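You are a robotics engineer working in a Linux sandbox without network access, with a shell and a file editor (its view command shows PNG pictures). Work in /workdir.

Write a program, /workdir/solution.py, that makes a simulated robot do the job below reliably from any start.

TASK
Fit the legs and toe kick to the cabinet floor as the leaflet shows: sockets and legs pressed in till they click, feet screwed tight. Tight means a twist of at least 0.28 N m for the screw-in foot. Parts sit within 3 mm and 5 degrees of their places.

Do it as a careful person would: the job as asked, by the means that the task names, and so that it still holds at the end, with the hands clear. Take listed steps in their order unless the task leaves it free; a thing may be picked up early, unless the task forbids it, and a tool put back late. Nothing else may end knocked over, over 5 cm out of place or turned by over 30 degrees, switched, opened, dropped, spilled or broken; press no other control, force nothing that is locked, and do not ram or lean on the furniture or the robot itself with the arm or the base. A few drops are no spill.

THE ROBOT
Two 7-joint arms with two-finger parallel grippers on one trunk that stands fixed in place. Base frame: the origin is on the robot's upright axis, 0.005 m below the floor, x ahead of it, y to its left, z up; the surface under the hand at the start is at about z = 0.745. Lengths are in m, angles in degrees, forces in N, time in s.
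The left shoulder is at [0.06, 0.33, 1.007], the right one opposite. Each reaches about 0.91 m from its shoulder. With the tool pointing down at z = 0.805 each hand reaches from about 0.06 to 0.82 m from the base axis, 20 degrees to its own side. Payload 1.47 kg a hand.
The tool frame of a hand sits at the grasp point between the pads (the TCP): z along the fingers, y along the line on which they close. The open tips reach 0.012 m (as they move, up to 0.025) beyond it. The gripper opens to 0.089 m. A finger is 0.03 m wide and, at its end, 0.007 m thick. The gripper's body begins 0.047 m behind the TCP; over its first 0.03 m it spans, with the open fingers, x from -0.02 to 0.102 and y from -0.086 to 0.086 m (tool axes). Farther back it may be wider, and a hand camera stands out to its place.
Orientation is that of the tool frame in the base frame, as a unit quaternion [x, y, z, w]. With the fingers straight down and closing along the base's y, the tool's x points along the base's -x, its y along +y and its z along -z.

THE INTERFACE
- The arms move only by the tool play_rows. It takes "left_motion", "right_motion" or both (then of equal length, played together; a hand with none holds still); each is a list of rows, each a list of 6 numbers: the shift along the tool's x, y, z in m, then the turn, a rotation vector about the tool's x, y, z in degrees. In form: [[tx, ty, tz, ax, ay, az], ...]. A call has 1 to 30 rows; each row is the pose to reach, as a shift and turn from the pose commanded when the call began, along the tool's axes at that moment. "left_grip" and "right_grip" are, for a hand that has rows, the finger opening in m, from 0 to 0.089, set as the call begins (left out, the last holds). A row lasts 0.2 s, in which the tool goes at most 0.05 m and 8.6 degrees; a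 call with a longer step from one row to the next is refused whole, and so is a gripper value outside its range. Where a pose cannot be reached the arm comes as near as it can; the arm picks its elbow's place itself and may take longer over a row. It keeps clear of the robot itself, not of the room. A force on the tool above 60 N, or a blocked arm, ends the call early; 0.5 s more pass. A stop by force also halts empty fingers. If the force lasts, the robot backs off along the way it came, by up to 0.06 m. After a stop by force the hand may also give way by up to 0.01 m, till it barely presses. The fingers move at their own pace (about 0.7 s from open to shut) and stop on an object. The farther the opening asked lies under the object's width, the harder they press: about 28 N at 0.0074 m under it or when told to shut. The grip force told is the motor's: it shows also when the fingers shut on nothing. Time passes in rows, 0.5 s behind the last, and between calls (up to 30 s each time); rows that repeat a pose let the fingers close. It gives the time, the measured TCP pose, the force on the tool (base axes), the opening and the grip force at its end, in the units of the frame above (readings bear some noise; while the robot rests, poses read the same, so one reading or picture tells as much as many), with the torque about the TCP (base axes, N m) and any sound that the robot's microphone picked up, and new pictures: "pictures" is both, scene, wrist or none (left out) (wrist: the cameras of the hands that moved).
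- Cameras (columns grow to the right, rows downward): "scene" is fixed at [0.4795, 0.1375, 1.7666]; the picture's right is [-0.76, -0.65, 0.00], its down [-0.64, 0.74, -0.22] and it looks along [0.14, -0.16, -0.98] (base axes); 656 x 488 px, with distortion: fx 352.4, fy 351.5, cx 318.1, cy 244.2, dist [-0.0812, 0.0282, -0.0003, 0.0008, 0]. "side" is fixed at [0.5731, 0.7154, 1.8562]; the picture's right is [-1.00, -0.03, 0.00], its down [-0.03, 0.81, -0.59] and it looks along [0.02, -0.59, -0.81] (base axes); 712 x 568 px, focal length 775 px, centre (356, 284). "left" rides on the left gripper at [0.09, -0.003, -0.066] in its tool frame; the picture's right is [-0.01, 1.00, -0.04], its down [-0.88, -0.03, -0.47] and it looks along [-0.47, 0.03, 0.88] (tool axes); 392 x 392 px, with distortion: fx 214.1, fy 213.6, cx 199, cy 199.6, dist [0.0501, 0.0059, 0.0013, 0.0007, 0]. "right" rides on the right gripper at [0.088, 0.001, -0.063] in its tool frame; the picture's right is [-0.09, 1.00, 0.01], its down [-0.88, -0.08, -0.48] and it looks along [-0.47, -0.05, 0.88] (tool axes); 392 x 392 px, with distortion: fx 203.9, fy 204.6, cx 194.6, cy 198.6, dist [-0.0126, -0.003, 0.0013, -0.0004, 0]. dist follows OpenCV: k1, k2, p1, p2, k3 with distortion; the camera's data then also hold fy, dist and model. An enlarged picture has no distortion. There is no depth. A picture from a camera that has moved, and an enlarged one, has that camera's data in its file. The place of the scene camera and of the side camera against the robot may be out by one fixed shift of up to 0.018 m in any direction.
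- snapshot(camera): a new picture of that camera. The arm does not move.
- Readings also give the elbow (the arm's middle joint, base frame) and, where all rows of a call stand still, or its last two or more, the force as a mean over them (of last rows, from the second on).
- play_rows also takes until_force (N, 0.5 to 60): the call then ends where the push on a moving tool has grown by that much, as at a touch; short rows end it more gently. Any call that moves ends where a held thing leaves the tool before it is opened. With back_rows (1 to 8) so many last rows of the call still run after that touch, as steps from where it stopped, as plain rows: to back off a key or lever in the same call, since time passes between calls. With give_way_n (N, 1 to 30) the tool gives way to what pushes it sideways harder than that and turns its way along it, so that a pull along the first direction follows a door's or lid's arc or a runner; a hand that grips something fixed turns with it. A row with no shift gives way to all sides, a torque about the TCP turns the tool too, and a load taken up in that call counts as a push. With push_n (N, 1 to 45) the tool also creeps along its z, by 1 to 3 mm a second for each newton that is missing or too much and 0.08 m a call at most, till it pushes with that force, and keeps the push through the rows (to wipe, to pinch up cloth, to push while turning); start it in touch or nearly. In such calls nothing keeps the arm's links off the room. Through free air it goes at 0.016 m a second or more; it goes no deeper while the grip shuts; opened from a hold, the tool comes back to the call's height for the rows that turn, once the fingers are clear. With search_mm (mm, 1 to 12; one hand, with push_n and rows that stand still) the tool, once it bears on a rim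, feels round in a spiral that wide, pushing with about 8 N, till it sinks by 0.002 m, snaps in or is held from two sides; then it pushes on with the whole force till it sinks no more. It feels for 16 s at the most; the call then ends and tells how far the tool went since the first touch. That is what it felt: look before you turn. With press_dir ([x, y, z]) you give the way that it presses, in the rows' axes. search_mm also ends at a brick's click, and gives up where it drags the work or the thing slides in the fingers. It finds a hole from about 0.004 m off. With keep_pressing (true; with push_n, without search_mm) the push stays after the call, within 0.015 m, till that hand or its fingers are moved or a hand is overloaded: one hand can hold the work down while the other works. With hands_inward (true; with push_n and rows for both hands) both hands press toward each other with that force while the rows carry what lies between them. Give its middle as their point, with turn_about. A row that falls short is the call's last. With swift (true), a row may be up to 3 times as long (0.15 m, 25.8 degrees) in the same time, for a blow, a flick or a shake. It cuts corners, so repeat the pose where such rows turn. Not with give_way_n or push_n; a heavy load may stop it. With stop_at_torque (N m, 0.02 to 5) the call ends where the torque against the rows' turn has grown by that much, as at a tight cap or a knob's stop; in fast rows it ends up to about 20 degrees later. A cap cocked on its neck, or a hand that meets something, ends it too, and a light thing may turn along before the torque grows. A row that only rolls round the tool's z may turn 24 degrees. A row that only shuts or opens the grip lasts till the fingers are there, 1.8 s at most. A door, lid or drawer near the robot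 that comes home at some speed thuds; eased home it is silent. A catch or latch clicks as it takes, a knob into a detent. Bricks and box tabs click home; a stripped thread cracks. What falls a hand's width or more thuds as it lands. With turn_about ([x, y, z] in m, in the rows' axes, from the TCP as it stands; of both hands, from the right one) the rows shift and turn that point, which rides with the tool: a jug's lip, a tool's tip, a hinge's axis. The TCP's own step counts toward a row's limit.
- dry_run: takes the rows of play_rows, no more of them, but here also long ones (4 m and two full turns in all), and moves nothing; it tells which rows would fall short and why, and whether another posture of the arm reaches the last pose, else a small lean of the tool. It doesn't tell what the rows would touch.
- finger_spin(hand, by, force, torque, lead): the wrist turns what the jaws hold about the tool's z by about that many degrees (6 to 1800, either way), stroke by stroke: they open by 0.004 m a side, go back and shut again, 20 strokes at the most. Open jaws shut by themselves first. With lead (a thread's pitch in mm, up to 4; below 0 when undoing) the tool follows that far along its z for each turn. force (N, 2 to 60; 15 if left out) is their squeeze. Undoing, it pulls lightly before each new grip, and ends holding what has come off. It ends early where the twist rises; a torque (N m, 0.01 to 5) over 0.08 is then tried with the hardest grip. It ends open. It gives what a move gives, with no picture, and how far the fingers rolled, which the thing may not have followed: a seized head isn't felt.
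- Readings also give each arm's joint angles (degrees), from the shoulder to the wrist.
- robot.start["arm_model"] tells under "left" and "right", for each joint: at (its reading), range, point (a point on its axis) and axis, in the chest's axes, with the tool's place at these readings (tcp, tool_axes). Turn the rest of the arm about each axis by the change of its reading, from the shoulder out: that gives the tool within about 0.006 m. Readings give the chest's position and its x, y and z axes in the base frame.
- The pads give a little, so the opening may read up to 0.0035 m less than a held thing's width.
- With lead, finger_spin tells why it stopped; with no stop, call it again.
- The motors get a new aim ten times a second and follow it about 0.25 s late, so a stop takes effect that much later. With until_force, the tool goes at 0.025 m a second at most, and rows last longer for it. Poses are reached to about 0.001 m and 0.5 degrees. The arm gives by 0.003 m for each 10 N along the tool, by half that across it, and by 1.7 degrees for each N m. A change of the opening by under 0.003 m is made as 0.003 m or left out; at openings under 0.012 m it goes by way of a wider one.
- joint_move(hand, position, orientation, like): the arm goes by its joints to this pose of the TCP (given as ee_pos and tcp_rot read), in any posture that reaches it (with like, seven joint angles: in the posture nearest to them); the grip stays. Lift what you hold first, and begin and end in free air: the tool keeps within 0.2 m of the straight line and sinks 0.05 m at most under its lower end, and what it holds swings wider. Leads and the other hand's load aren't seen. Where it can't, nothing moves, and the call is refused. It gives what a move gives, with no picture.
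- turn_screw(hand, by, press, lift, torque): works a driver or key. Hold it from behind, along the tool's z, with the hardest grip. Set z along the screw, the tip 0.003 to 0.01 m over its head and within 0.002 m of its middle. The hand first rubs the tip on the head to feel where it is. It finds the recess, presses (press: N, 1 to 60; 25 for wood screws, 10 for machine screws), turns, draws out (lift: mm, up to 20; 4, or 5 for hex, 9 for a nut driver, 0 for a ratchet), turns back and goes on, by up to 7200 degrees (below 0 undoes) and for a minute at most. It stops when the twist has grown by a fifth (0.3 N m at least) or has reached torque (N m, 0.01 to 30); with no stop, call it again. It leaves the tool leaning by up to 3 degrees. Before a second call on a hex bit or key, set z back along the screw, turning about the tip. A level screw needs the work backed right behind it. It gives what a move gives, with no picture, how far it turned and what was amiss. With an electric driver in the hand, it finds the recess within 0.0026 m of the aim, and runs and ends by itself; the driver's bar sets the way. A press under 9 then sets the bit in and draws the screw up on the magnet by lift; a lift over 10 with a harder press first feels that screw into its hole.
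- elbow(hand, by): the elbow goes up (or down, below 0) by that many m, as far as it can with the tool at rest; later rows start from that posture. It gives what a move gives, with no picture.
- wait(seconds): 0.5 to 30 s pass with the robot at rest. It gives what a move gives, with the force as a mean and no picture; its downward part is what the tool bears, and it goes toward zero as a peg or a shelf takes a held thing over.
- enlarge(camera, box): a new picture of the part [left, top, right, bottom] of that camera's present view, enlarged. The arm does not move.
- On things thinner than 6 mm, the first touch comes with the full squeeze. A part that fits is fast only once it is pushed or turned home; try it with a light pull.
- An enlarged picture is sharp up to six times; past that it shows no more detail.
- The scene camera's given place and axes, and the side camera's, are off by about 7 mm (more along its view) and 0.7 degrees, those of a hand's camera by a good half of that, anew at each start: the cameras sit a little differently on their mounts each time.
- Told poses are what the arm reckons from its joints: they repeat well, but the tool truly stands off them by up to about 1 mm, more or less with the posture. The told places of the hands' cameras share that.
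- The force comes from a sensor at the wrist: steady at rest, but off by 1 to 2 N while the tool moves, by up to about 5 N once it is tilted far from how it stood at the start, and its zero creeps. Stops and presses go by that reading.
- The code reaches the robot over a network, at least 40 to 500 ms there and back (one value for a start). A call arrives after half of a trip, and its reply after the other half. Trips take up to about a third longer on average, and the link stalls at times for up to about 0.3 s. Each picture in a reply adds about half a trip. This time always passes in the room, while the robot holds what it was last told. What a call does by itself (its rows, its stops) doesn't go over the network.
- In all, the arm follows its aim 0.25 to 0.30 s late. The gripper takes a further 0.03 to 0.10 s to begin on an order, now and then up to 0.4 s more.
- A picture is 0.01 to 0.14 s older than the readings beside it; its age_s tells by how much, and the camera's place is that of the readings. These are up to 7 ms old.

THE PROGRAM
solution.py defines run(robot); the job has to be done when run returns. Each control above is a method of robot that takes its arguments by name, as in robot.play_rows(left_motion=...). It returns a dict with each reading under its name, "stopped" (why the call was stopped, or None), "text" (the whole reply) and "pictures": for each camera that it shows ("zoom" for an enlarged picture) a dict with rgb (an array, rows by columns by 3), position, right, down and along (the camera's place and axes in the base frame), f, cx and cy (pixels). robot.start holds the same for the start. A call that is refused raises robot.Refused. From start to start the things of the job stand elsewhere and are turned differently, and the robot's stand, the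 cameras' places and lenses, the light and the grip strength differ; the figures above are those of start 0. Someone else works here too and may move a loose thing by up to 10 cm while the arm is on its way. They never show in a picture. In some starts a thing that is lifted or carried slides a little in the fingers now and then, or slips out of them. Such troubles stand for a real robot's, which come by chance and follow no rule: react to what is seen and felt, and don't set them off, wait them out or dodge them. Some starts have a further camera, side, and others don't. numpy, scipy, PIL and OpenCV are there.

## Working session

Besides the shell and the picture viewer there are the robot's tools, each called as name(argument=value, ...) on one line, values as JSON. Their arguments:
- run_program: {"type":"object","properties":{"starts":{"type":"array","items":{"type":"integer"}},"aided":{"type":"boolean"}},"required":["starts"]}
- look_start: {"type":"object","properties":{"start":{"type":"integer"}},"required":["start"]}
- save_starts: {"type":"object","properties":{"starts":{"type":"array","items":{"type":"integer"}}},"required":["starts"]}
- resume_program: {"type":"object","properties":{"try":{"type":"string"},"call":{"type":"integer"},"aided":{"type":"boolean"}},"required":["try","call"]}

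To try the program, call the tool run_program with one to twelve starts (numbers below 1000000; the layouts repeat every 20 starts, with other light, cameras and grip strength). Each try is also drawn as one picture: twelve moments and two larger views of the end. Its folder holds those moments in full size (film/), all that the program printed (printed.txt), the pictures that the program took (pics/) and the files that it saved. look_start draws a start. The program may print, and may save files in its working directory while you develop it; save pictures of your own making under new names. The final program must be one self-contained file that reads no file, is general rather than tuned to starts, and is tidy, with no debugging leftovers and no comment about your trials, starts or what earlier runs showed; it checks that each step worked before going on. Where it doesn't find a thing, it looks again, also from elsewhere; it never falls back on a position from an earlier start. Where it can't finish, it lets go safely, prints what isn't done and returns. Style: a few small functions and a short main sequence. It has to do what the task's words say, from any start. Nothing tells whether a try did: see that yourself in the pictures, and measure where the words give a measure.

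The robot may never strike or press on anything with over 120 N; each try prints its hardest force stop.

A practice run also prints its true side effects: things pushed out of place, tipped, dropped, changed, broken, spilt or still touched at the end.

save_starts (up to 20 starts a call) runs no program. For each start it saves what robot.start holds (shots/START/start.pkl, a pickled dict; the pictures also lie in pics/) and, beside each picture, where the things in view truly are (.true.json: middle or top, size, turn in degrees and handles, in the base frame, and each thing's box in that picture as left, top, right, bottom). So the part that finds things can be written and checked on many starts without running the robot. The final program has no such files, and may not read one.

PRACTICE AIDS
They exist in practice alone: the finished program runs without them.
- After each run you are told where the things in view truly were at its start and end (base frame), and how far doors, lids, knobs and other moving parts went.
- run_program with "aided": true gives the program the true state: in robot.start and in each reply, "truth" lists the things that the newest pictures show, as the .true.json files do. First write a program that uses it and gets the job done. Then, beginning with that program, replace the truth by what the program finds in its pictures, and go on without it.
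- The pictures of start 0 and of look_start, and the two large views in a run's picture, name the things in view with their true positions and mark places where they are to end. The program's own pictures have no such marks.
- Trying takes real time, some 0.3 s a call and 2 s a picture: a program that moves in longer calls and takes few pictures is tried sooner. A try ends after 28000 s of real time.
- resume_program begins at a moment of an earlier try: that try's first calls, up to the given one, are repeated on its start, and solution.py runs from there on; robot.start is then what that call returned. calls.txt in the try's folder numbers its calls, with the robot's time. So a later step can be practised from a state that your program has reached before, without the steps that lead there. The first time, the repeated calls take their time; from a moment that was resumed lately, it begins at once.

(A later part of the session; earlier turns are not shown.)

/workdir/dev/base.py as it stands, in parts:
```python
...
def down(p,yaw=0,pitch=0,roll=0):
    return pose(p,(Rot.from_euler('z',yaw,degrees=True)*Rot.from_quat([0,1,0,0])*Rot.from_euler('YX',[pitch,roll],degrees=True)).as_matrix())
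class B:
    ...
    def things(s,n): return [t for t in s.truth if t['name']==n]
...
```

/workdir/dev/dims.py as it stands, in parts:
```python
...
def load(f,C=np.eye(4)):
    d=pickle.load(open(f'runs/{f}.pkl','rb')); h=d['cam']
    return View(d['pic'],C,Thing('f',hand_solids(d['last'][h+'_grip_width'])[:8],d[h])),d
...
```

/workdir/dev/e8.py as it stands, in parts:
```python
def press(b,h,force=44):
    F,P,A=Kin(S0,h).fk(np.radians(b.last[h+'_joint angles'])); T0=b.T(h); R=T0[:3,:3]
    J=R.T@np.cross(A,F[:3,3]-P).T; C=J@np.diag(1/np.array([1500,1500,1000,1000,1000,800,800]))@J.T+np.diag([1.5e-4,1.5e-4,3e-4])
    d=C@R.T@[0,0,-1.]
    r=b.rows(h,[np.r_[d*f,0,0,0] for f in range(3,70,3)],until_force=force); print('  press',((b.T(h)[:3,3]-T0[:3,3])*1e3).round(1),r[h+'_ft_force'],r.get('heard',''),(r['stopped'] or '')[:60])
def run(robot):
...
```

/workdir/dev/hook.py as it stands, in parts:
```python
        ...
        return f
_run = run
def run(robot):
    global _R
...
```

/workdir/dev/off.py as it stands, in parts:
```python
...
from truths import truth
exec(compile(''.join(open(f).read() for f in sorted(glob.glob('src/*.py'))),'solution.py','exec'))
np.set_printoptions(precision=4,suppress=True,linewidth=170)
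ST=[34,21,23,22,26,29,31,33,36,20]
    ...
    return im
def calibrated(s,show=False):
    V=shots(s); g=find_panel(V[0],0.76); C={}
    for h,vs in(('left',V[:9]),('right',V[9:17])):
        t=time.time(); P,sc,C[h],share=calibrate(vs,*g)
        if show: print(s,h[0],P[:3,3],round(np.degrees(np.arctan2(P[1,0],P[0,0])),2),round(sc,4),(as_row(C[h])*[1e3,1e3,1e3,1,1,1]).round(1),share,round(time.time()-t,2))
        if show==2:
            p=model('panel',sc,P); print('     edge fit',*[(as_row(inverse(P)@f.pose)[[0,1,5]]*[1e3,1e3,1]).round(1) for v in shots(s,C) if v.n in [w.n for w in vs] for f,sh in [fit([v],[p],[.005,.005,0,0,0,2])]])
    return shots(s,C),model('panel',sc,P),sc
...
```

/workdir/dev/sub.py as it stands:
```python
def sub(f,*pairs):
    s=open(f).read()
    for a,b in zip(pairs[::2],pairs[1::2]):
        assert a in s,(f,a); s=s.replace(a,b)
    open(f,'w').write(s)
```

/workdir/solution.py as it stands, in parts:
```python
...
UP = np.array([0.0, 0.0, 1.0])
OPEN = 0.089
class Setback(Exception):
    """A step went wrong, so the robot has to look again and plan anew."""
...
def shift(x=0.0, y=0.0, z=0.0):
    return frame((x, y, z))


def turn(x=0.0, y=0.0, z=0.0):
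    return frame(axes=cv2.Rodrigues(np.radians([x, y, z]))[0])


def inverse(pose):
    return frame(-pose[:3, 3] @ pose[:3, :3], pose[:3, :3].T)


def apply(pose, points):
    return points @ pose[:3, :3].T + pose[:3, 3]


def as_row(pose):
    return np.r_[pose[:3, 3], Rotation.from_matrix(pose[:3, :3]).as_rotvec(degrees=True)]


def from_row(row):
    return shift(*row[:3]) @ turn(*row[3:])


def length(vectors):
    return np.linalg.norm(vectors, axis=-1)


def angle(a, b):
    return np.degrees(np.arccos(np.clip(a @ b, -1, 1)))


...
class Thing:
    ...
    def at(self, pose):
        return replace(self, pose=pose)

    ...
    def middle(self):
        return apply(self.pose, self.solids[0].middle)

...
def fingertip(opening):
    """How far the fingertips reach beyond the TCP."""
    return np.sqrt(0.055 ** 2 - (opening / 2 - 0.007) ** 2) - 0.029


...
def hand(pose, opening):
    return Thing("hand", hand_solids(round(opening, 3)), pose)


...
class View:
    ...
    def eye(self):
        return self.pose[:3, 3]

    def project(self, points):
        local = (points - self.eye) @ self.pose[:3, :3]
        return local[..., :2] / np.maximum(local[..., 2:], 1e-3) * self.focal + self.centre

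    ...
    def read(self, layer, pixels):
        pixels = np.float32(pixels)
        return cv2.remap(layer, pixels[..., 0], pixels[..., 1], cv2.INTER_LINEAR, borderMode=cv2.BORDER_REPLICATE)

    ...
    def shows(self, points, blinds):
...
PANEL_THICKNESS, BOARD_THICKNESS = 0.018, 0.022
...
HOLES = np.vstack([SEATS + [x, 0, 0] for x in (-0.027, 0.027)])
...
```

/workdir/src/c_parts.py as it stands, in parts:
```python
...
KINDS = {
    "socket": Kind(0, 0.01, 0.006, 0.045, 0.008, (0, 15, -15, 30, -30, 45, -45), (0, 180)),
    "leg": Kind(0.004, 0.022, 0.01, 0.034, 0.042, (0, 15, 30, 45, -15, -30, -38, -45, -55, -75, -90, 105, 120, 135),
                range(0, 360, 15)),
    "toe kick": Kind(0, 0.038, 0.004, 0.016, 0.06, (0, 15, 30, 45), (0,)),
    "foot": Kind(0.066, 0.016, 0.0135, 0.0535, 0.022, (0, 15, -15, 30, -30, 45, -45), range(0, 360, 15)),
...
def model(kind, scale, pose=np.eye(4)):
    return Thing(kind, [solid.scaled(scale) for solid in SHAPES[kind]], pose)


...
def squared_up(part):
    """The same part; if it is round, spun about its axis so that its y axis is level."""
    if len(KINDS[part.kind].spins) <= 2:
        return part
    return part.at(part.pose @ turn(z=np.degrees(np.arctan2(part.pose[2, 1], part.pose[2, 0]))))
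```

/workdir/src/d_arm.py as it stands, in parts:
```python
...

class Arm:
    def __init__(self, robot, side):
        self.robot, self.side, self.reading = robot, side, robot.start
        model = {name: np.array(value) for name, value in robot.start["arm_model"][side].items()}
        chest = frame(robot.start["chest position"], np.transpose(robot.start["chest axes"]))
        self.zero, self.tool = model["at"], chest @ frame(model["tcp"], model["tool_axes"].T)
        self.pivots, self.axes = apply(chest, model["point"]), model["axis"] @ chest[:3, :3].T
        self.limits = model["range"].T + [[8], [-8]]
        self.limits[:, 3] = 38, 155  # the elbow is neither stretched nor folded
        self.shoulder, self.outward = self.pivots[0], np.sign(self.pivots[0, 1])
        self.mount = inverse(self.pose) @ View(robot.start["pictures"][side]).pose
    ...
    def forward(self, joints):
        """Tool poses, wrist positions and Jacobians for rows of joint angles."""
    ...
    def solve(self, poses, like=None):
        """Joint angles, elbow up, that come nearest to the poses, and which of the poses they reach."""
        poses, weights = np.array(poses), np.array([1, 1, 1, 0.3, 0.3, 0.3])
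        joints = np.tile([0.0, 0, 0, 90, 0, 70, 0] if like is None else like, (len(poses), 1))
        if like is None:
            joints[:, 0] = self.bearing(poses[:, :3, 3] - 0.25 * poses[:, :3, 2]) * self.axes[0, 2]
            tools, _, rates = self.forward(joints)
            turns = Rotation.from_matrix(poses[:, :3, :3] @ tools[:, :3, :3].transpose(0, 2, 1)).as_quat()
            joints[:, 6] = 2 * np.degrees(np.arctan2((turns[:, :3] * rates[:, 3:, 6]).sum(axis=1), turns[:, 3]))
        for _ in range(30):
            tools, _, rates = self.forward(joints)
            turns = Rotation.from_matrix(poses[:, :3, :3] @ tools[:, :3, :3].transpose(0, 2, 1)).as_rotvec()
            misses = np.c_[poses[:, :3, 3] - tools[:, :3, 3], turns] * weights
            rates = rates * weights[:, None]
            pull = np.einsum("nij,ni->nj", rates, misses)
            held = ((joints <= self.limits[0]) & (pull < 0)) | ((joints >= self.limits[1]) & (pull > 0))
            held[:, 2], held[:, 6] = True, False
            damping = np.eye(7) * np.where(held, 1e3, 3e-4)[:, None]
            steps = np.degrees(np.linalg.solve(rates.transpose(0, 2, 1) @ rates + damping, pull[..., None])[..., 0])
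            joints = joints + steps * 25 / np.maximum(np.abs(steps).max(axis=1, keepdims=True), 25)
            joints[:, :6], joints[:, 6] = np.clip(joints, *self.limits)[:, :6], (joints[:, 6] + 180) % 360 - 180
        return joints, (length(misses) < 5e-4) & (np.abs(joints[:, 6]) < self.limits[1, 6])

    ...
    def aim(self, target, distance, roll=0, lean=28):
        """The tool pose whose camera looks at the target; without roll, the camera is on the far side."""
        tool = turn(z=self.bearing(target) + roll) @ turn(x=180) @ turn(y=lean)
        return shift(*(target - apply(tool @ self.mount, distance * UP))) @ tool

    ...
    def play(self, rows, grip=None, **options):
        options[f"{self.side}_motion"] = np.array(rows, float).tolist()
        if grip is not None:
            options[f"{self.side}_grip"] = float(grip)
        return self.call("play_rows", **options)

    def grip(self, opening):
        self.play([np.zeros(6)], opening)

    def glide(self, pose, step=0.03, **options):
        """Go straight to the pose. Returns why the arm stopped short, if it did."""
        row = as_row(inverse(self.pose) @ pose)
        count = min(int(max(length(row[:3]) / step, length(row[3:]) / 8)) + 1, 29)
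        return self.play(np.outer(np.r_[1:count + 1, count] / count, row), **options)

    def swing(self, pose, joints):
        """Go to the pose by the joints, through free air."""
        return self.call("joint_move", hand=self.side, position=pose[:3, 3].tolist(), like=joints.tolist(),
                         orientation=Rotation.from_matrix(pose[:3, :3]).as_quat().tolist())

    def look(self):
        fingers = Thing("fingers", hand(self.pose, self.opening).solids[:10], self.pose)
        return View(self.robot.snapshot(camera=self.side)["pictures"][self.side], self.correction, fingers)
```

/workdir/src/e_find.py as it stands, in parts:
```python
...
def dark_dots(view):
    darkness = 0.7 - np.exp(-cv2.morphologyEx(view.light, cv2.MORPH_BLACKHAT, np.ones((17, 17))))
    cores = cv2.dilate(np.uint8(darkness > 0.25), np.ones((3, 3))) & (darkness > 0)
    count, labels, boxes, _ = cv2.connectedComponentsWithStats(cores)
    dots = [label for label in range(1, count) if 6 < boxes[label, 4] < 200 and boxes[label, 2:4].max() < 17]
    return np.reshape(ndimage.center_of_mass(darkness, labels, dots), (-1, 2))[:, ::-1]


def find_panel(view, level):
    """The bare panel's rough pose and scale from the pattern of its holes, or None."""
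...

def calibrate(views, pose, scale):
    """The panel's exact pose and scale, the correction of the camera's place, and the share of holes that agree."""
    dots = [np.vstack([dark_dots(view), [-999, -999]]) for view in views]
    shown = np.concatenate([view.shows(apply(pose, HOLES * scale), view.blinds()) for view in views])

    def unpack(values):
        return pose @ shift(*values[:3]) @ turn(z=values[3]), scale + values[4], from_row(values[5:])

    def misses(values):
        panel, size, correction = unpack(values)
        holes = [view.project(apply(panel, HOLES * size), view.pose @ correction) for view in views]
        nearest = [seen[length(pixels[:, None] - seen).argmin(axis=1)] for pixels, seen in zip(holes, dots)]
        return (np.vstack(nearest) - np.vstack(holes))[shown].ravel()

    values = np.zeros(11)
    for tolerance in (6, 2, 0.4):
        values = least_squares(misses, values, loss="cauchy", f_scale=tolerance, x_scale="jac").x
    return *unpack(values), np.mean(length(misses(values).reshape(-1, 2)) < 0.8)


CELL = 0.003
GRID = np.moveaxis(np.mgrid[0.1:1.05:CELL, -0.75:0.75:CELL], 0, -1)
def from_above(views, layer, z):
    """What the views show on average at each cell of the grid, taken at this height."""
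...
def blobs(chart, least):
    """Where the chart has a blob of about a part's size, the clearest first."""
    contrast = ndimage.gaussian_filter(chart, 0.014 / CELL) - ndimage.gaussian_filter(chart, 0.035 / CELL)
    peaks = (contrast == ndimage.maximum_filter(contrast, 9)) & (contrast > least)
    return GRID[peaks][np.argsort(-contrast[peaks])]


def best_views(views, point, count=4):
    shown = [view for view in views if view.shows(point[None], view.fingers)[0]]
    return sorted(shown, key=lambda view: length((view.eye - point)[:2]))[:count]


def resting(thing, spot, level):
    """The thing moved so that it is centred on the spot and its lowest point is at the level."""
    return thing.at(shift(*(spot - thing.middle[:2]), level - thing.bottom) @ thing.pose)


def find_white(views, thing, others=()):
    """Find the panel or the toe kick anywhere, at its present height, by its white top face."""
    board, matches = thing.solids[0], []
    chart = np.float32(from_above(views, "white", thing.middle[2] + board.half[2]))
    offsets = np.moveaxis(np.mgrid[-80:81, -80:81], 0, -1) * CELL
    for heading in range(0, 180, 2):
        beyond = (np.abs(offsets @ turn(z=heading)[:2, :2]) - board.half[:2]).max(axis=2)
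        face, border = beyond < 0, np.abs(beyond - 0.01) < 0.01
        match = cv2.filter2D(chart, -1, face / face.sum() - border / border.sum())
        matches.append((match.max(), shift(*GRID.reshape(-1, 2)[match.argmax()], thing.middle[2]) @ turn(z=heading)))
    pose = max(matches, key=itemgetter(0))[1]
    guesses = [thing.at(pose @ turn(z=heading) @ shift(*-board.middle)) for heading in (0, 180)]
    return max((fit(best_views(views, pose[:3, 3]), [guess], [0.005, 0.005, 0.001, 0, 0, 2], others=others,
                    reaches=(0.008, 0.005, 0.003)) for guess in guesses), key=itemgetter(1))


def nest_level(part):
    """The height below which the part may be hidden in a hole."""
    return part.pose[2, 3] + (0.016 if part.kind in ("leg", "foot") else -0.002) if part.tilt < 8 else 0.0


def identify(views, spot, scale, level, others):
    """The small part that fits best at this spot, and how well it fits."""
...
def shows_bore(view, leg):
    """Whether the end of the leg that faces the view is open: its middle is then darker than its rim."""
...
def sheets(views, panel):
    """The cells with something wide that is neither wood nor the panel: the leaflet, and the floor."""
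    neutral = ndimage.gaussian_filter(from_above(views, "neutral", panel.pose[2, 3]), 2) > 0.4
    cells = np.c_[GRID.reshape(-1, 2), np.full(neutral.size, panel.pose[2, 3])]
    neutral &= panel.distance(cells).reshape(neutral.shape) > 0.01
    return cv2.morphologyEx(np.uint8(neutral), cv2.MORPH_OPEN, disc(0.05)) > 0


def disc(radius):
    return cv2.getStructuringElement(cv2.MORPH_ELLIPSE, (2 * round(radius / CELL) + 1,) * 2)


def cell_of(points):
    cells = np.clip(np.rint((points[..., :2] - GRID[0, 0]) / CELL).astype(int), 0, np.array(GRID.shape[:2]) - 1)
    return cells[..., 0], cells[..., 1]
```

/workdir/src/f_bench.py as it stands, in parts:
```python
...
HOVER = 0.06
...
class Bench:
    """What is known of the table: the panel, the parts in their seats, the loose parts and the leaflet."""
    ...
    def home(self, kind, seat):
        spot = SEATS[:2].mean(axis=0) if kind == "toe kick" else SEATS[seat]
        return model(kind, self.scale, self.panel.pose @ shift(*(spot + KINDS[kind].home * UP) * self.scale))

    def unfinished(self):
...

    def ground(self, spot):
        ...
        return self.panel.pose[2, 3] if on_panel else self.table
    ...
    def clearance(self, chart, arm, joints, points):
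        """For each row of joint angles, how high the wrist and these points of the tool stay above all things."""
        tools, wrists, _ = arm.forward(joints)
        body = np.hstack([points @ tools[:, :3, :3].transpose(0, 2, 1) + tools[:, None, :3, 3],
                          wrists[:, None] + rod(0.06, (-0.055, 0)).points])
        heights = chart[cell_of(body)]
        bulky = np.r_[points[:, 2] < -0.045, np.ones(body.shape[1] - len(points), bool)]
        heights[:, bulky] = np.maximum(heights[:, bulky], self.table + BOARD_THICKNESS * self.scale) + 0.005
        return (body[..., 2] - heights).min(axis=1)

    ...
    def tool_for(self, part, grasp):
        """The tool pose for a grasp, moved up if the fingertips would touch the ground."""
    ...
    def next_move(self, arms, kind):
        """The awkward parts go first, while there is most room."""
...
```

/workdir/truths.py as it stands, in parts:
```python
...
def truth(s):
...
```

```bash
cd /workdir && python3 - <<'E'
import sys; sys.path.insert(0,'dev')
from sub import sub
sub('src/d_arm.py','np.tile([0.0, 0, 0, 90, 0, 70, 0] if like is None else like, (len(poses), 1))','np.zeros((len(poses), 7)) + ([0, 0, 0, 90, 0, 70, 0] if like is None else like)')
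s=open('src/e_find.py').read()
a,b=s.index('def calibrate'),s.index('CELL = ')
s=s[:a]+'''def calibrate(sessions, pose, scale):
    """From each hand's views of the holes: the panel's pose and scale, and the corrections of the cameras' places."""
    shots = [(number, view, dark_dots(view), view.shows(apply(pose, HOLES * scale), view.fingers))
             for number, views in enumerate(sessions) for view in views]

    def unpack(values):
        own = values[2:].reshape(len(sessions), 9)
        panels = [pose @ shift(x, y, values[0]) @ turn(z=heading) for x, y, heading in own[:, :3]]
        return panels, scale + values[1], [from_row(row) for row in own[:, 3:]]

    def misses(values):
        (panels, size, corrections), found = unpack(values), []
        for number, view, dots, shown in shots:
            holes = view.project(apply(panels[number], HOLES[shown] * size), view.pose @ corrections[number])
            found += [dots[length(dots - hole).argmin()] - hole for hole in holes if len(dots)]
        return np.ravel(found)

    values = np.zeros(2 + 9 * len(sessions))
    for tolerance in (6, 2, 0.4):
        values = least_squares(misses, values, loss="cauchy", f_scale=tolerance, x_scale="jac").x
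    if np.mean(length(misses(values).reshape(-1, 2)) < 1) < 0.8:
        raise Setback("the views of the panel's holes disagree")
    panels, size, corrections = unpack(values)
    return panels[0], size, corrections


'''+s[b:]
a,b=s.index('def find_white'),s.index('def nest_level')
s=s[:a]+'''def find_white(views, thing, headings):
    """Find the panel or the toe kick by its white top face: anywhere at its height, turned by one of the headings."""
    board, matches = thing.solids[0], []
    chart = np.float32(from_above(views, "white", thing.middle[2] + board.half[2]))
    offsets = np.moveaxis(np.mgrid[-80:81, -80:81], 0, -1) * CELL
    for heading in headings:
        turned = thing.at(turn(z=heading) @ thing.pose)
        beyond = (np.abs(offsets @ turned.pose[:2, :2]) - board.half[:2]).max(axis=2)
        face, border = beyond < 0, np.abs(beyond - 0.01) < 0.01
        match = cv2.filter2D(chart, -1, face / face.sum() - border / border.sum())
        matches.append((resting(turned, GRID.reshape(-1, 2)[match.argmax()], thing.bottom), match.max()))
    return max(matches, key=itemgetter(1))[0]


def find_toe_kick(views, scale, level):
    """The toe kick as it stands on its board, and how well it fits."""
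    guess = find_white(views, model("toe kick", scale, shift(z=level)), range(0, 180, 2))
    guesses = guess, resting(guess.at(turn(z=180) @ guess.pose), guess.middle[:2], level)
    return max((fit(best_views(views, guess.middle), [guess], [0.005, 0.005, 0.001, 0, 0, 2],
                    reaches=(0.008, 0.005, 0.003)) for guess in guesses), key=itemgetter(1))


'''+s[b:]
open('src/e_find.py','w').write(s)
sub('dev/off.py',"exec(compile(''.join(open(f).read() for f in sorted(glob.glob('src/*.py'))),'solution.py','exec'))","open('/tmp/sol.py','w').write(_s:=''.join(open(f).read() for f in sorted(glob.glob('src/*.py')))); exec(compile(_s,'/tmp/sol.py','exec'))")
s=open('dev/off.py').read()
s=s[:s.index('def calibrated')]+'''def calibrated(s,n=(9,17)):
    V=shots(s); g=find_panel(V[0],0.76); P,sc,C=calibrate([V[:n[0]],V[n[0]:n[1]]],*g)
    return shots(s,dict(zip([V[0].side,V[n[0]].side],C))),model('panel',sc,P),sc
if __name__=='__main__':
    for s in ST:
        V,p,sc=calibrated(s); t=[t for t in truth(s) if 'panel' in t['name']][0]; print(s,round((p.middle[2]-t['centre'][2])*1e3,1),round(sc*266.6-t['size'][0]*1e3,1),end=' | ')
'''
open('dev/off.py','w').write(s)
E
cat > src/g_job.py <<'E'


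# ---------------------------------------------------------------- the steps

TABLE_HEIGHT = 0.745  # roughly; the panel's holes tell it exactly
PITCH = 0.004
TIGHT = 0.4  # N m


class Fitter:
    def __init__(self, robot):
        self.arms = [Arm(robot, side) for side in ("right", "left")]
        self.bench, self.out = Bench(shift(0.45, 0, TABLE_HEIGHT + PANEL_THICKNESS), 1), set(self.arms)
        self.calibrated = False

    def travel(self, arm, pose):
        """With the other arm out of the way, rise as far as needed, swing over and come down to the pose."""
        for other in self.out - {arm}:
            self.park(other)
        self.out.add(arm)
        self.move_over(arm, pose)

    def park(self, arm):
        self.move_over(arm, shift(*arm.shoulder + [0.24, 0.23 * arm.outward, 0.05]) @ turn(z=45 * arm.outward) @ turn(x=180))
        self.out.discard(arm)

    def move_over(self, arm, pose):
        chart = self.bench.chart(0.015)
        points = np.vstack([thing.points for thing in (hand(np.eye(4), arm.opening), arm.load) if thing])
        for level in self.bench.table + np.arange(0.06, 0.36, 0.02):
            start, end = (shift(z=max(level - tool[2, 3], 0)) @ tool for tool in (arm.pose, pose))
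            path = np.linspace(arm.solve([start], arm["joint angles"])[0][0], arm.solve([end])[0][0], 40)
            if self.bench.clearance(chart, arm, path, points).min() > 0.015:
                break
        first, last = arm.forward(path[[0, -1]])[0]
        stopped = level > arm.pose[2, 3] + 0.002 and arm.glide(first, 0.045)
        if stopped or arm.swing(last, path[-1]) or (level > pose[2, 3] and arm.glide(pose, 0.045)):
            raise Setback("the arm was stopped on its way: " + arm.reading["stopped"])

    def look_at(self, arm, target, *stance):
        self.travel(arm, arm.aim(target, *stance))
        return arm.look()

    def look_around(self, arm):
        stances = (0.2, 0.08, 0, 28), (0.2, 0.33, 0, 28), (0.05, 0.4, 70, 10), (-0.05, 0.27, -100, 10), (0, 0, -55, 30)
        return [self.look_at(arm, self.bench.panel.middle + [x, y * arm.outward, 0], 0.35, roll * arm.outward, lean)
                for x, y, roll, lean in stances]

    def calibrate_cameras(self):
        """Find the bare panel and calibrate both hand cameras on it. Returns the views taken."""
        level = self.bench.panel.pose[2, 3]
        tries = (find_panel(self.look_at(self.arms[y > 0], np.array([x, y, level]), 0.4), level)
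                 for x, y in product((0.45, 0.6), (0, 0.15, -0.15)))
        guess = next(filter(None, tries), None)
        if not guess:
            raise Setback("the panel is not to be seen")
        self.bench, stances = Bench(*guess), ((0.27, -120, 0), (0.24, -30, 35), (0.24, 55, 35), (0.27, 120, 0))
        sessions = [self.look_around(arm) + [self.look_at(arm, guess[0][:3, 3], distance, roll * arm.outward, lean)
                                             for distance, roll, lean in stances] for arm in self.arms]
        pose, scale, corrections = calibrate(sessions, *guess)
        for arm, views, arm.correction in zip(self.arms, sessions, corrections):
            for view in views:
                view.pose = view.pose @ arm.correction
        self.bench, self.calibrated = Bench(pose, scale), True
        return sum(sessions, [])

    def survey(self):
        """Find the panel, the leaflet and all loose parts."""
        views = sum(map(self.look_around, self.arms), []) if self.calibrated else self.calibrate_cameras()
        bench = self.bench
        bench.panel = find_white(views, bench.panel, range(-30, 31, 2))
        self.track_panel(best_views(views, bench.panel.middle), (0.008, 0.005, 0.003))
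        wide = sheets(views, bench.panel)
        behind = wide & (GRID[..., 0] > bench.panel.middle[0] + 0.1)
        bench.leaflet = behind * np.minimum(0.02 + 0.8 * CELL * np.cumsum(behind, axis=0), 0.15)
        found, wide = [], cv2.dilate(np.uint8(wide), disc(0.01))
        if ("toe kick", 0) not in bench.seated:
            found.append(find_toe_kick(views, bench.scale, bench.table + BOARD_THICKNESS * bench.scale))
        known = bench.fitted + [part for part, share in found if share > 0.45]
        for spot in blobs(from_above(views, "grey", bench.table + 0.031 * bench.scale), 0.15):
            if not wide[cell_of(spot)]:
                found.append(identify(views, spot, bench.scale, bench.ground(spot), known))
        bench.loose = []
        for part, share in sorted(found, key=itemgetter(1), reverse=True):
            if share > 0.45 and all(other.distance(part.middle[None]) > 0.005 for other in bench.loose + bench.fitted):
                bench.loose.append(squared_up(part))
        for part in bench.loose:
            if part.kind == "leg" and part.tilt > 45:
                self.find_open_end(part)

    def find_open_end(self, leg):
        arm = min(self.arms, key=lambda arm: length(leg.middle - arm.shoulder))
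        tools = [shift(*leg.middle) @ tilt @ shift(*-leg.middle) @ arm.aim(leg.middle, 0.25, roll)
                 for tilt in (turn(*leg.pose[:3, 1] * side) for side in (-38, 38)) for roll in range(-150, 151, 30)]
        costs = self.bench.costs(arm, tools, arm.opening)
        wrists = np.array(tools) @ [0, 0, -0.25, 1]
        self.travel(arm, tools[np.argmin(np.minimum(costs, 1e3) + length(wrists[:, :3] - arm.shoulder))])
        view = arm.look()
        leg.pose = fit([view], [leg], [0.004, 0.004, 0, 0, 0, 4])[0].pose
        if shows_bore(view, leg) != ((view.eye - leg.middle) @ leg.pose[:3, 2] > 0):
            leg.pose = squared_up(leg.at(leg.pose @ shift(z=2 * leg.solids[0].half[2]) @ turn(y=180))).pose

    def track_panel(self, views, reaches=(0.005, 0.003, 0.002, 0.001), others=()):
        bench = self.bench
        panel, share = fit(views, [bench.panel, *bench.fitted], [0.002, 0.002, 0, 0, 0, 0.7], others=others,
                           above=bench.panel.pose[2, 3] - 0.001, reaches=reaches)
        if share < 0.35:
            raise Setback("the panel is not where it was")
        bench.panel = panel

    def pick(self, arm, tool, part):
        bench, rules = self.bench, KINDS[part.kind]
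        arm.grip(bench.opening(part.kind))
        self.travel(arm, shift(z=HOVER) @ tool)
        rocking = 2 * (8 < part.tilt < 80)
        seen, share = fit([arm.look()], [part], [0.005, 0.005, 0.0002, rocking, rocking, 4], above=nest_level(part),
                          others=[other for other in bench.loose + bench.fitted if other is not part],
                          reaches=(0.009, 0.006, 0.004, 0.002))
        if share < 0.4:
            raise Setback(f"the {part.kind} is not where it was")
        tool = bench.tool_for(seen, inverse(part.pose) @ tool)
        if arm.glide(shift(z=0.04) @ tool) or arm.glide(tool, 0.004, until_force=6) and arm.pose[2, 3] > tool[2, 3] + 0.003:
            raise Setback(f"the fingers met something above the {part.kind}")
        arm.grip(0)
        arm.load = between_fingers(seen.at(inverse(arm.pose) @ seen.pose))
        bench.loose.remove(part)
        self.check_grip(arm)
        arm.glide(shift(z=HOVER) @ arm.pose, 0.015)
        self.check_grip(arm)

    def check_grip(self, arm):
        if abs(arm.opening - KINDS[arm.load.kind].width * self.bench.scale) > 0.004:
            raise Setback(f"the {arm.load.kind} is not properly in the hand")

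    def track_load(self, arm, view):
        held, share = fit([view], [arm.load.at(arm.pose @ arm.load.pose)], [0.001, 0.0003, 0.0003, 0.2, 1, 1.5],
                          arm.pose[:3, :3], self.bench.fitted, reaches=(0.005, 0.003, 0.002, 0.001))
        if share < 0.3:
            raise Setback(f"the {held.kind} has shifted in the hand")
        arm.load = held.at(inverse(arm.pose) @ held.pose)
        return held

    def insert(self, arm, tool, seat):
        """Line the held part up by eye and lower it into its seat; if it lands on the rim, try beside."""
        bench, kind = self.bench, arm.load.kind
        rules = KINDS[kind]
        entry = rules.entry * bench.scale
        self.travel(arm, shift(z=entry + 0.02) @ tool_to_put(arm.load, bench.home(kind, seat), tool))
        for offset in 0.001 * np.array([(0, 0), (0, 0), (1, 0), (-1, 0), (0, 1), (0, -1), (2, 0), (-2, 0)]):
            self.check_grip(arm)
            view = arm.look()
            self.track_panel([view], others=[self.track_load(arm, view)])
            goal = tool_to_put(arm.load, bench.home(kind, seat), tool)
            goal[:2, 3] += offset @ [np.cross(goal[:3, 1], -UP)[:2], goal[:2, 1]]
            arm.glide(shift(z=entry + 0.007) @ goal, 0.01)
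            arm.glide(shift(z=entry + 0.003) @ goal)
            arm.glide(goal, 0.002, until_force=11)
            self.check_grip(arm)
            print("   gap", kind, seat, ((arm.pose - goal)[:3, 3] * 1e3).round(1), arm["ft_force"])
            if arm.pose[2, 3] - goal[2, 3] < rules.lodged * bench.scale:
                bench.seated[kind, seat] = kind == "toe kick"
                return self.release(arm)
            arm.glide(shift(z=entry + 0.012) @ goal, 0.01)
        raise Setback(f"the {kind} does not go into its seat")

    def put_down(self, arm, tool, part):
        goal = tool_to_put(arm.load, part, tool)
        self.travel(arm, shift(z=0.04) @ goal)
        arm.glide(shift(z=-0.003) @ goal, 0.003, until_force=4)
        self.bench.loose.append(part)
        self.release(arm)
        arm.glide(shift(z=HOVER) @ arm.pose)

    def release(self, arm):
        arm.grip(self.bench.opening(arm.load.kind))
        arm.load = None

    def reach_over(self, part, tip_height, opening, headings):
        """Bring a hand straight over a seated part, with the tips at this height on it. Returns the arm."""
        bench = self.bench

        def tool(heading):
            return part.pose @ shift(z=tip_height + fingertip(max(opening - 0.013, 0))) @ turn(z=heading) @ turn(x=180)

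        tools = [tool(heading) for heading in headings]
        choices = [(cost + length(as_row(inverse(arm.pose) @ pose) * [300, 300, 300, 0.5, 0.5, 0.5]), arm, pose)
                   for arm in self.arms for pose, cost in zip(tools, bench.costs(arm, shift(z=0.03) @ tools, opening))]
        _, arm, pose = min(choices, key=itemgetter(0))
        row = as_row(inverse(arm.pose) @ pose)
        if opening and length(row[:2]) < 0.005 and length(row[3:]) < 10:
            arm.glide(pose)
            return arm
        for other in self.out:
            other.glide(shift(z=0.045) @ other.pose)
        arm.grip(opening)
        self.travel(arm, shift(z=0.04) @ pose)
        before = bench.panel.pose
        self.track_panel([arm.look()], others=[part.at(shift(z=0.005) @ part.pose)] * (part.kind == "foot"))
        pose = bench.panel.pose @ inverse(before) @ pose
        arm.glide(shift(z=0.025 if opening else 0.006) @ pose)
        arm.glide(pose, 0.003, until_force=4)
        if arm.pose[2, 3] > pose[2, 3] + 0.005:
            raise Setback(f"the {part.kind} stands too high in its seat")
        return arm

    def press_home(self, part):
        """Push until the part clicks: a socket held by its cup, a leg under the closed fingertips."""
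        scale = self.bench.scale
        if part.kind == "socket":
            arm = self.reach_over(part, 0.009 * scale, self.bench.opening("socket"), (0, 180))
            arm.grip(0)
        else:
            arm = self.reach_over(part, 0.078 * scale, 0, range(0, 360, 15))
        for force in (44, 53):
            arm.press(force)
            if any(other.clicked for other in self.arms):
                break
        if part.kind == "socket":
            arm.grip(self.bench.opening("socket"))
        arm.glide(shift(z=0.04) @ arm.pose)
        if not any(other.clicked for other in self.arms):
            raise Setback(f"the {part.kind} did not click")

    def screw_tight(self, part):
        opening = self.bench.opening("foot")
        arm = self.reach_over(part, 0.0345 * self.bench.scale, opening, range(0, 360, 15))
        for _ in range(6):
            arm.regrip(opening, -160 - arm.roll)
            stroke = np.outer(np.arange(1, 31) * 10.5, [0, 0, PITCH * self.bench.scale / 360, 0, 0, 1])
            stopped = arm.play(stroke, stop_at_torque=0.12)
            print("   stroke", round(arm.roll), arm["ft_force"], arm["moment"][2], arm.opening)
            if stopped:
                break
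        if arm.roll > 90:
            arm.regrip(opening, -90)
        arm.play(np.zeros((4, 6)), push_n=20, keep_pressing=True)
        for _ in range(12):
            arm.play(np.outer(np.arange(1, 5), [0, 0, 0, 0, 0, 1]), push_n=20, keep_pressing=True)
            torque = arm["moment"][2]
            print("   tighten", torque, arm["ft_force"], round((arm.pose[2, 3] - fingertip(arm.opening) - part.pose[2, 3]) * 1e3, 1))
            if torque > TIGHT:
                break
        arm.grip(opening)
        arm.glide(shift(z=0.04) @ arm.pose)
        if torque <= TIGHT:
            raise Setback("the foot did not get tight")

    def fit_next(self):
        bench, (kind, _) = self.bench, self.bench.unfinished()[0]
        while all(bench.seated.values()) and ("toe kick", 0) not in bench.seated or all(bench.seated.values()) and kind == "foot":
            pick, place, seat = bench.next_move(self.arms, kind)
            for arm in self.arms:
                arm.clicked = False
            self.pick(pick.arm, pick.tool, pick.part)
            if seat is None:
                self.put_down(place.arm, place.tool, place.part)
            else:
                self.insert(place.arm, place.tool, seat)
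        for place, fast in bench.seated.items():
            if not fast:
                (self.screw_tight if kind == "foot" else self.press_home)(bench.home(*place))
                bench.seated[place] = True

    def let_go(self):
        """Lower whatever a hand still holds until it bears, release it and withdraw."""
        for arm in self.out:
            if arm.load and arm.opening > 0.008:
                arm.glide(shift(z=self.bench.table - arm.load.at(arm.pose @ arm.load.pose).bottom) @ arm.pose,
                          0.005, until_force=4)
            arm.load = None
            arm.grip(min(arm.opening + 0.013, OPEN))
            arm.glide(shift(z=HOVER) @ arm.pose)
            arm.grip(OPEN)


def between_fingers(part):
    """A part's pose in the tool frame once the pads have centred it and turned it flat between them."""
    axis = part.pose[:3, 1 if part.kind == "toe kick" else 2]
    wanted = axis * ([0, 1, 0] if part.kind == "toe kick" else [1, 0, 1])
    twist = np.degrees(np.cross(axis, wanted / length(wanted)))
    return part.at(shift(*part.middle * [1, 0, 1]) @ turn(*twist) @ shift(*-part.middle) @ part.pose)


def tool_to_put(load, part, like):
    """The tool pose that puts the load at the part's pose; of equal ones, that which is turned most like `like`."""
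    spins = KINDS[part.kind].spins
    tools = [part.pose @ turn(z=spin) @ inverse(load.pose) for spin in (spins if len(spins) <= 2 else range(360))]
    return max(tools, key=lambda tool: np.sum(tool[:3, :3] * like[:3, :3]))


def run(robot):
    fitter = Fitter(robot)
    for _ in range(4):
        try:
            fitter.let_go()
            fitter.survey()
            while fitter.bench.unfinished():
                fitter.fit_next()
            break
        except (Setback, robot.Refused) as trouble:
            print("Looking again:", trouble)
    fitter.let_go()
    for arm in list(fitter.out):
        fitter.park(arm)
    print("Not done:", fitter.bench.unfinished())
E
cat >> src/d_arm.py <<'E'

    @property
    def roll(self):
        """The last joint's angle, counted about the tool's z."""
        return self["joint angles"][6] * np.sign(self.axes[6] @ self.tool[:3, 2])

    def regrip(self, opening, roll):
        self.grip(opening)
        count = int(abs(roll) / 23) + 1
        self.play(np.outer(np.arange(1, count + 1) / count, [0, 0, 0, 0, 0, roll]))
        self.grip(0)

    def press(self, force):
        """Push straight down. The aim leads the way the arm gives, so that the work is not shoved aside."""
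        axes = self.pose[:3, :3]
        rates = axes.T @ self.forward(self["joint angles"][None])[2][0, :3]
        give = rates / JOINT_STIFFNESS @ rates.T + np.diag([1.5e-4, 1.5e-4, 3e-4])
        self.play(np.outer(np.arange(3, force + 27, 3), np.r_[give @ -axes[2], 0, 0, 0]), until_force=force)
E
python3 - <<'E'
import sys; sys.path.insert(0,'/workdir/dev')
from sub import sub
sub('/workdir/src/d_arm.py','one arm\n\nclass Arm','one arm\n\nJOINT_STIFFNESS = np.array([1500, 1500, 1000, 1000, 1000, 800, 800])  # N m per radian\n\n\nclass Arm')
sub('/workdir/dev/hook.py','_run = run\n','''def _wrap(cls, name, after):
    f = getattr(cls, name)
    def g(*a, **k):
        r = f(*a, **k); after(r, *a); return r
    setattr(cls, name, g)
_wrap(Fitter, 'survey', lambda r, s: print(f'[{_R.n}] survey s={s.bench.scale:.4f}', s.bench.panel.middle, *sorted(f'{p.kind[0]}{p.tilt:.0f}({p.middle[0]*1e3:.0f},{p.middle[1]*1e3:.0f},{(p.bottom-s.bench.table)*1e3:.0f})' for p in s.bench.loose)))
_wrap(Bench, 'next_move', lambda r, *a: print(f'[{_R.n} t={_R.t:.0f}]', r[0].arm.side, r[0].part.kind, r[0].part.middle[:2], '->', r[2], 'tilts', *[round(angle(o.tool[:3, 2], -UP)) for o in r[:2]]))
_fit = fit
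def fit(views, things, slack, axes=np.eye(3), *a, **k):
    import sys
    r = _fit(views, things, slack, axes, *a, **k); who = sys._getframe(1).f_code.co_name
    if who in ('pick', 'track_load', 'track_panel', 'find_open_end'):
        d = np.r_[(r[0].middle - things[0].middle) @ axes * 1e3, as_row(r[0].pose @ inverse(things[0].pose))[3:] @ axes]
        print(f'   {_R.n} {who} {r[1]:.2f}', *[f'{x:.1f}' for x in d])
        if hasattr(type(_R), 'replay'): _R.fits.append((_R.n, who, views, things, r[0], a[0] if a else k.get('others', ())))
    return r
_log = open('log.txt', 'w'); _print = print
def print(*a, **k):
    _print(*a, **k, file=_log, flush=True)
    if str(a[0])[:1].isupper() or a[0] == 'calls': _print(f'[{_R.n}]', ' '.join(map(str, a))[-600:] if 'Traceback' in str(a[0]) else ' '.join(map(str, a))[:150])
_run = run
''')
E
printf '#!/bin/sh\ncd /workdir; if [ "$1" = final ]; then cat src/*.py > solution.py; else cat src/*.py dev/hook.py > solution.py; fi\n' > build.sh; chmod +x build.sh; ./build.sh
python3 dev/off.py; echo; (python3 dev/t4.py 0 10 > /tmp/o1 2>&1 & python3 dev/t4.py 10 20 > /tmp/o2 2>&1; wait; cat /tmp/o1 /tmp/o2)
```

```text
34 -0.1 -0.6 | 21 0.1 -1.0 | 23 -1.1 -0.3 | 22 -0.4 -0.1 | 26 -0.6 -0.5 | 29 0.3 -1.0 | 31 -0.8 -0.1 | 33 -0.6 -0.5 | 36 -0.9 0.0 | 20 -0.1 -0.4 | 
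0 sL3 sL1 sL2 sL0 lR~(15,15;139) lL3(52,38;189) lR1 lR0 lR2 tR0(30,30;139) fR1 fL3 fR0 fR2 29 s
1 sR0(25,0;126) sR3(15,15;79) sL1 sR2 lR1(45,45;205) lR3(52,38;204) lR0(52,38;198) lL2 tL0 fL1 fL2 fL0 fL3 18 s
2 sL3 sR2 sR0 sR1 lR3(47,45;293) lR1(47,45;259) lL2(45,45;239) lL0(52,38;206) tR0 fL2(39,15;105) fL1(15,15;76) fR0 fL3 17 s
3 sL3 sR2 sL0 sL1 lR~ lR3(47,45;239) lR~ lL2(52,38;187) lR1 lR0 tL0 fR3(15,15;72) fR1 fL0 fR2 31 s
4 sR0(15,15;79) sL3 sR2 sR1 lR~ lR3(52,38;190) lR~ lR2(52,38;191) lL0(52,38;190) lR1 tL0 fL3(15,15;74) fR1 fL0 fR2 31 s
5 sL2 sL3 sL0 sL1 lR~(15,15;172) lL2(52,38;188) lR3(52,38;188) lR1 lR0 tR0(30,30;140) fR2 fR1 fR3 fR0 28 s
6 sL2 sR1 sL0 sL3 lR~(15,0;188) lR~(15,15;156) lR3(54,38;230) lR~ lR2(52,38;195) lR~(15,15;137) lR1(52,38;191) lR~(15,15;140) lR0(52,38;194) tL0(15,15;82) fR2 fL0 fR1 fR3 52 s
7 sL1 sL2 sL3 sL0 lR2(54,38;254) lR0 lR3 lR1 tL0(15,15;89) fL2 fL1 fR0 fR3 19 s
8 sL3 sL0 sL1 sL2 lR3(45,45;197) lR1(52,38;194) lR2 lR0 tR0 fL3 fL0 fL1 fR2 19 s
9 sL2(33,0;155) sL3 sL0 sL1 lR3(45,45;238) lR1(52,38;191) lR2 lR0 tR0 fR3(39,15;121) fR1(15,15;72) fL2 fR0 18 s
10 sR2 sL3 sL0 sR1 lR~(15,15;136) lR3(45,45;211) lR1(52,38;189) lR2 lR0 tR0 fR3(15,15;71) fR1(15,15;70) fR2 fR0 28 s
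11 sL3(15,15;87) sR1 sL0 sL2 lR3(47,45;279) lR1(52,38;188) lR2 lR0 tL0 fL3 fL0 fR1 fR2 19 s
12 sL3(15,15;82) sL1 sL0 sL2(30,30;141) lL~(15,15;166) lL2(47,45;272) lR3(45,45;198) lL0(52,38;187) lR1 tL0 fL1 fL0 fL3 fR2 25 s
13 sL3(15,15;81) sL1 sL0 sL2(15,15;88) lR~(21,15;263) lR3(45,45;205) lL2(52,38;186) lR1 lR0 tL0 fR3 fL0 fL1 fR2 27 s
14 sR2(29,15;157) sL3(15,15;80) sL0 sL1 lR~(15,15;169) lR~(15,15;170) lR3(45,45;205) lL2(45,45;189) lL0(52,38;190) lR1 tL0 fL0 fL3 fR1 fR2 37 s
15 sR0(15,15;80) sL3 sR2 sR1 lR~(15,0;182) lR~(15,15;141) lR3(52,38;188) lR~ lL2(52,38;187) lR1(52,38;187) lR0 tL0 fR1 fL0 fL3 fL2 45 s
16 sL3 sL0 sL1 sL2 lR~(15,15;166) lL2(52,38;187) lR3 lR1 lR0(15,15;76) tL0 fR3 fR1 fR2 fL0 27 s
17 sL1(32,0;150) sL0 sL3 sL2(15,15;88) lR~ lR3(47,45;240) lL2(52,38;185) lR1 lR0 tL0 fL0 fL1 fR3 fR2 26 s
18 sR2 sL3 sR0 sR1 lR~(15,15;142) lR3(52,38;185) lR2 lR0 lR1 tR0 fL3(15,15;74) fR2 fL0 fL1 27 s
19 sL0(25,0;143) sL3 sR1 sR2 lR~(15,0;183) lR0(45,45;194) lR~ lR2(52,38;196) lR~(15,15;137) lR1(45,45;197) lL~(15,15;141) lL3(52,38;190) tR0 fL0(15,15;75) fR2 fR1 fL3 38 s
```

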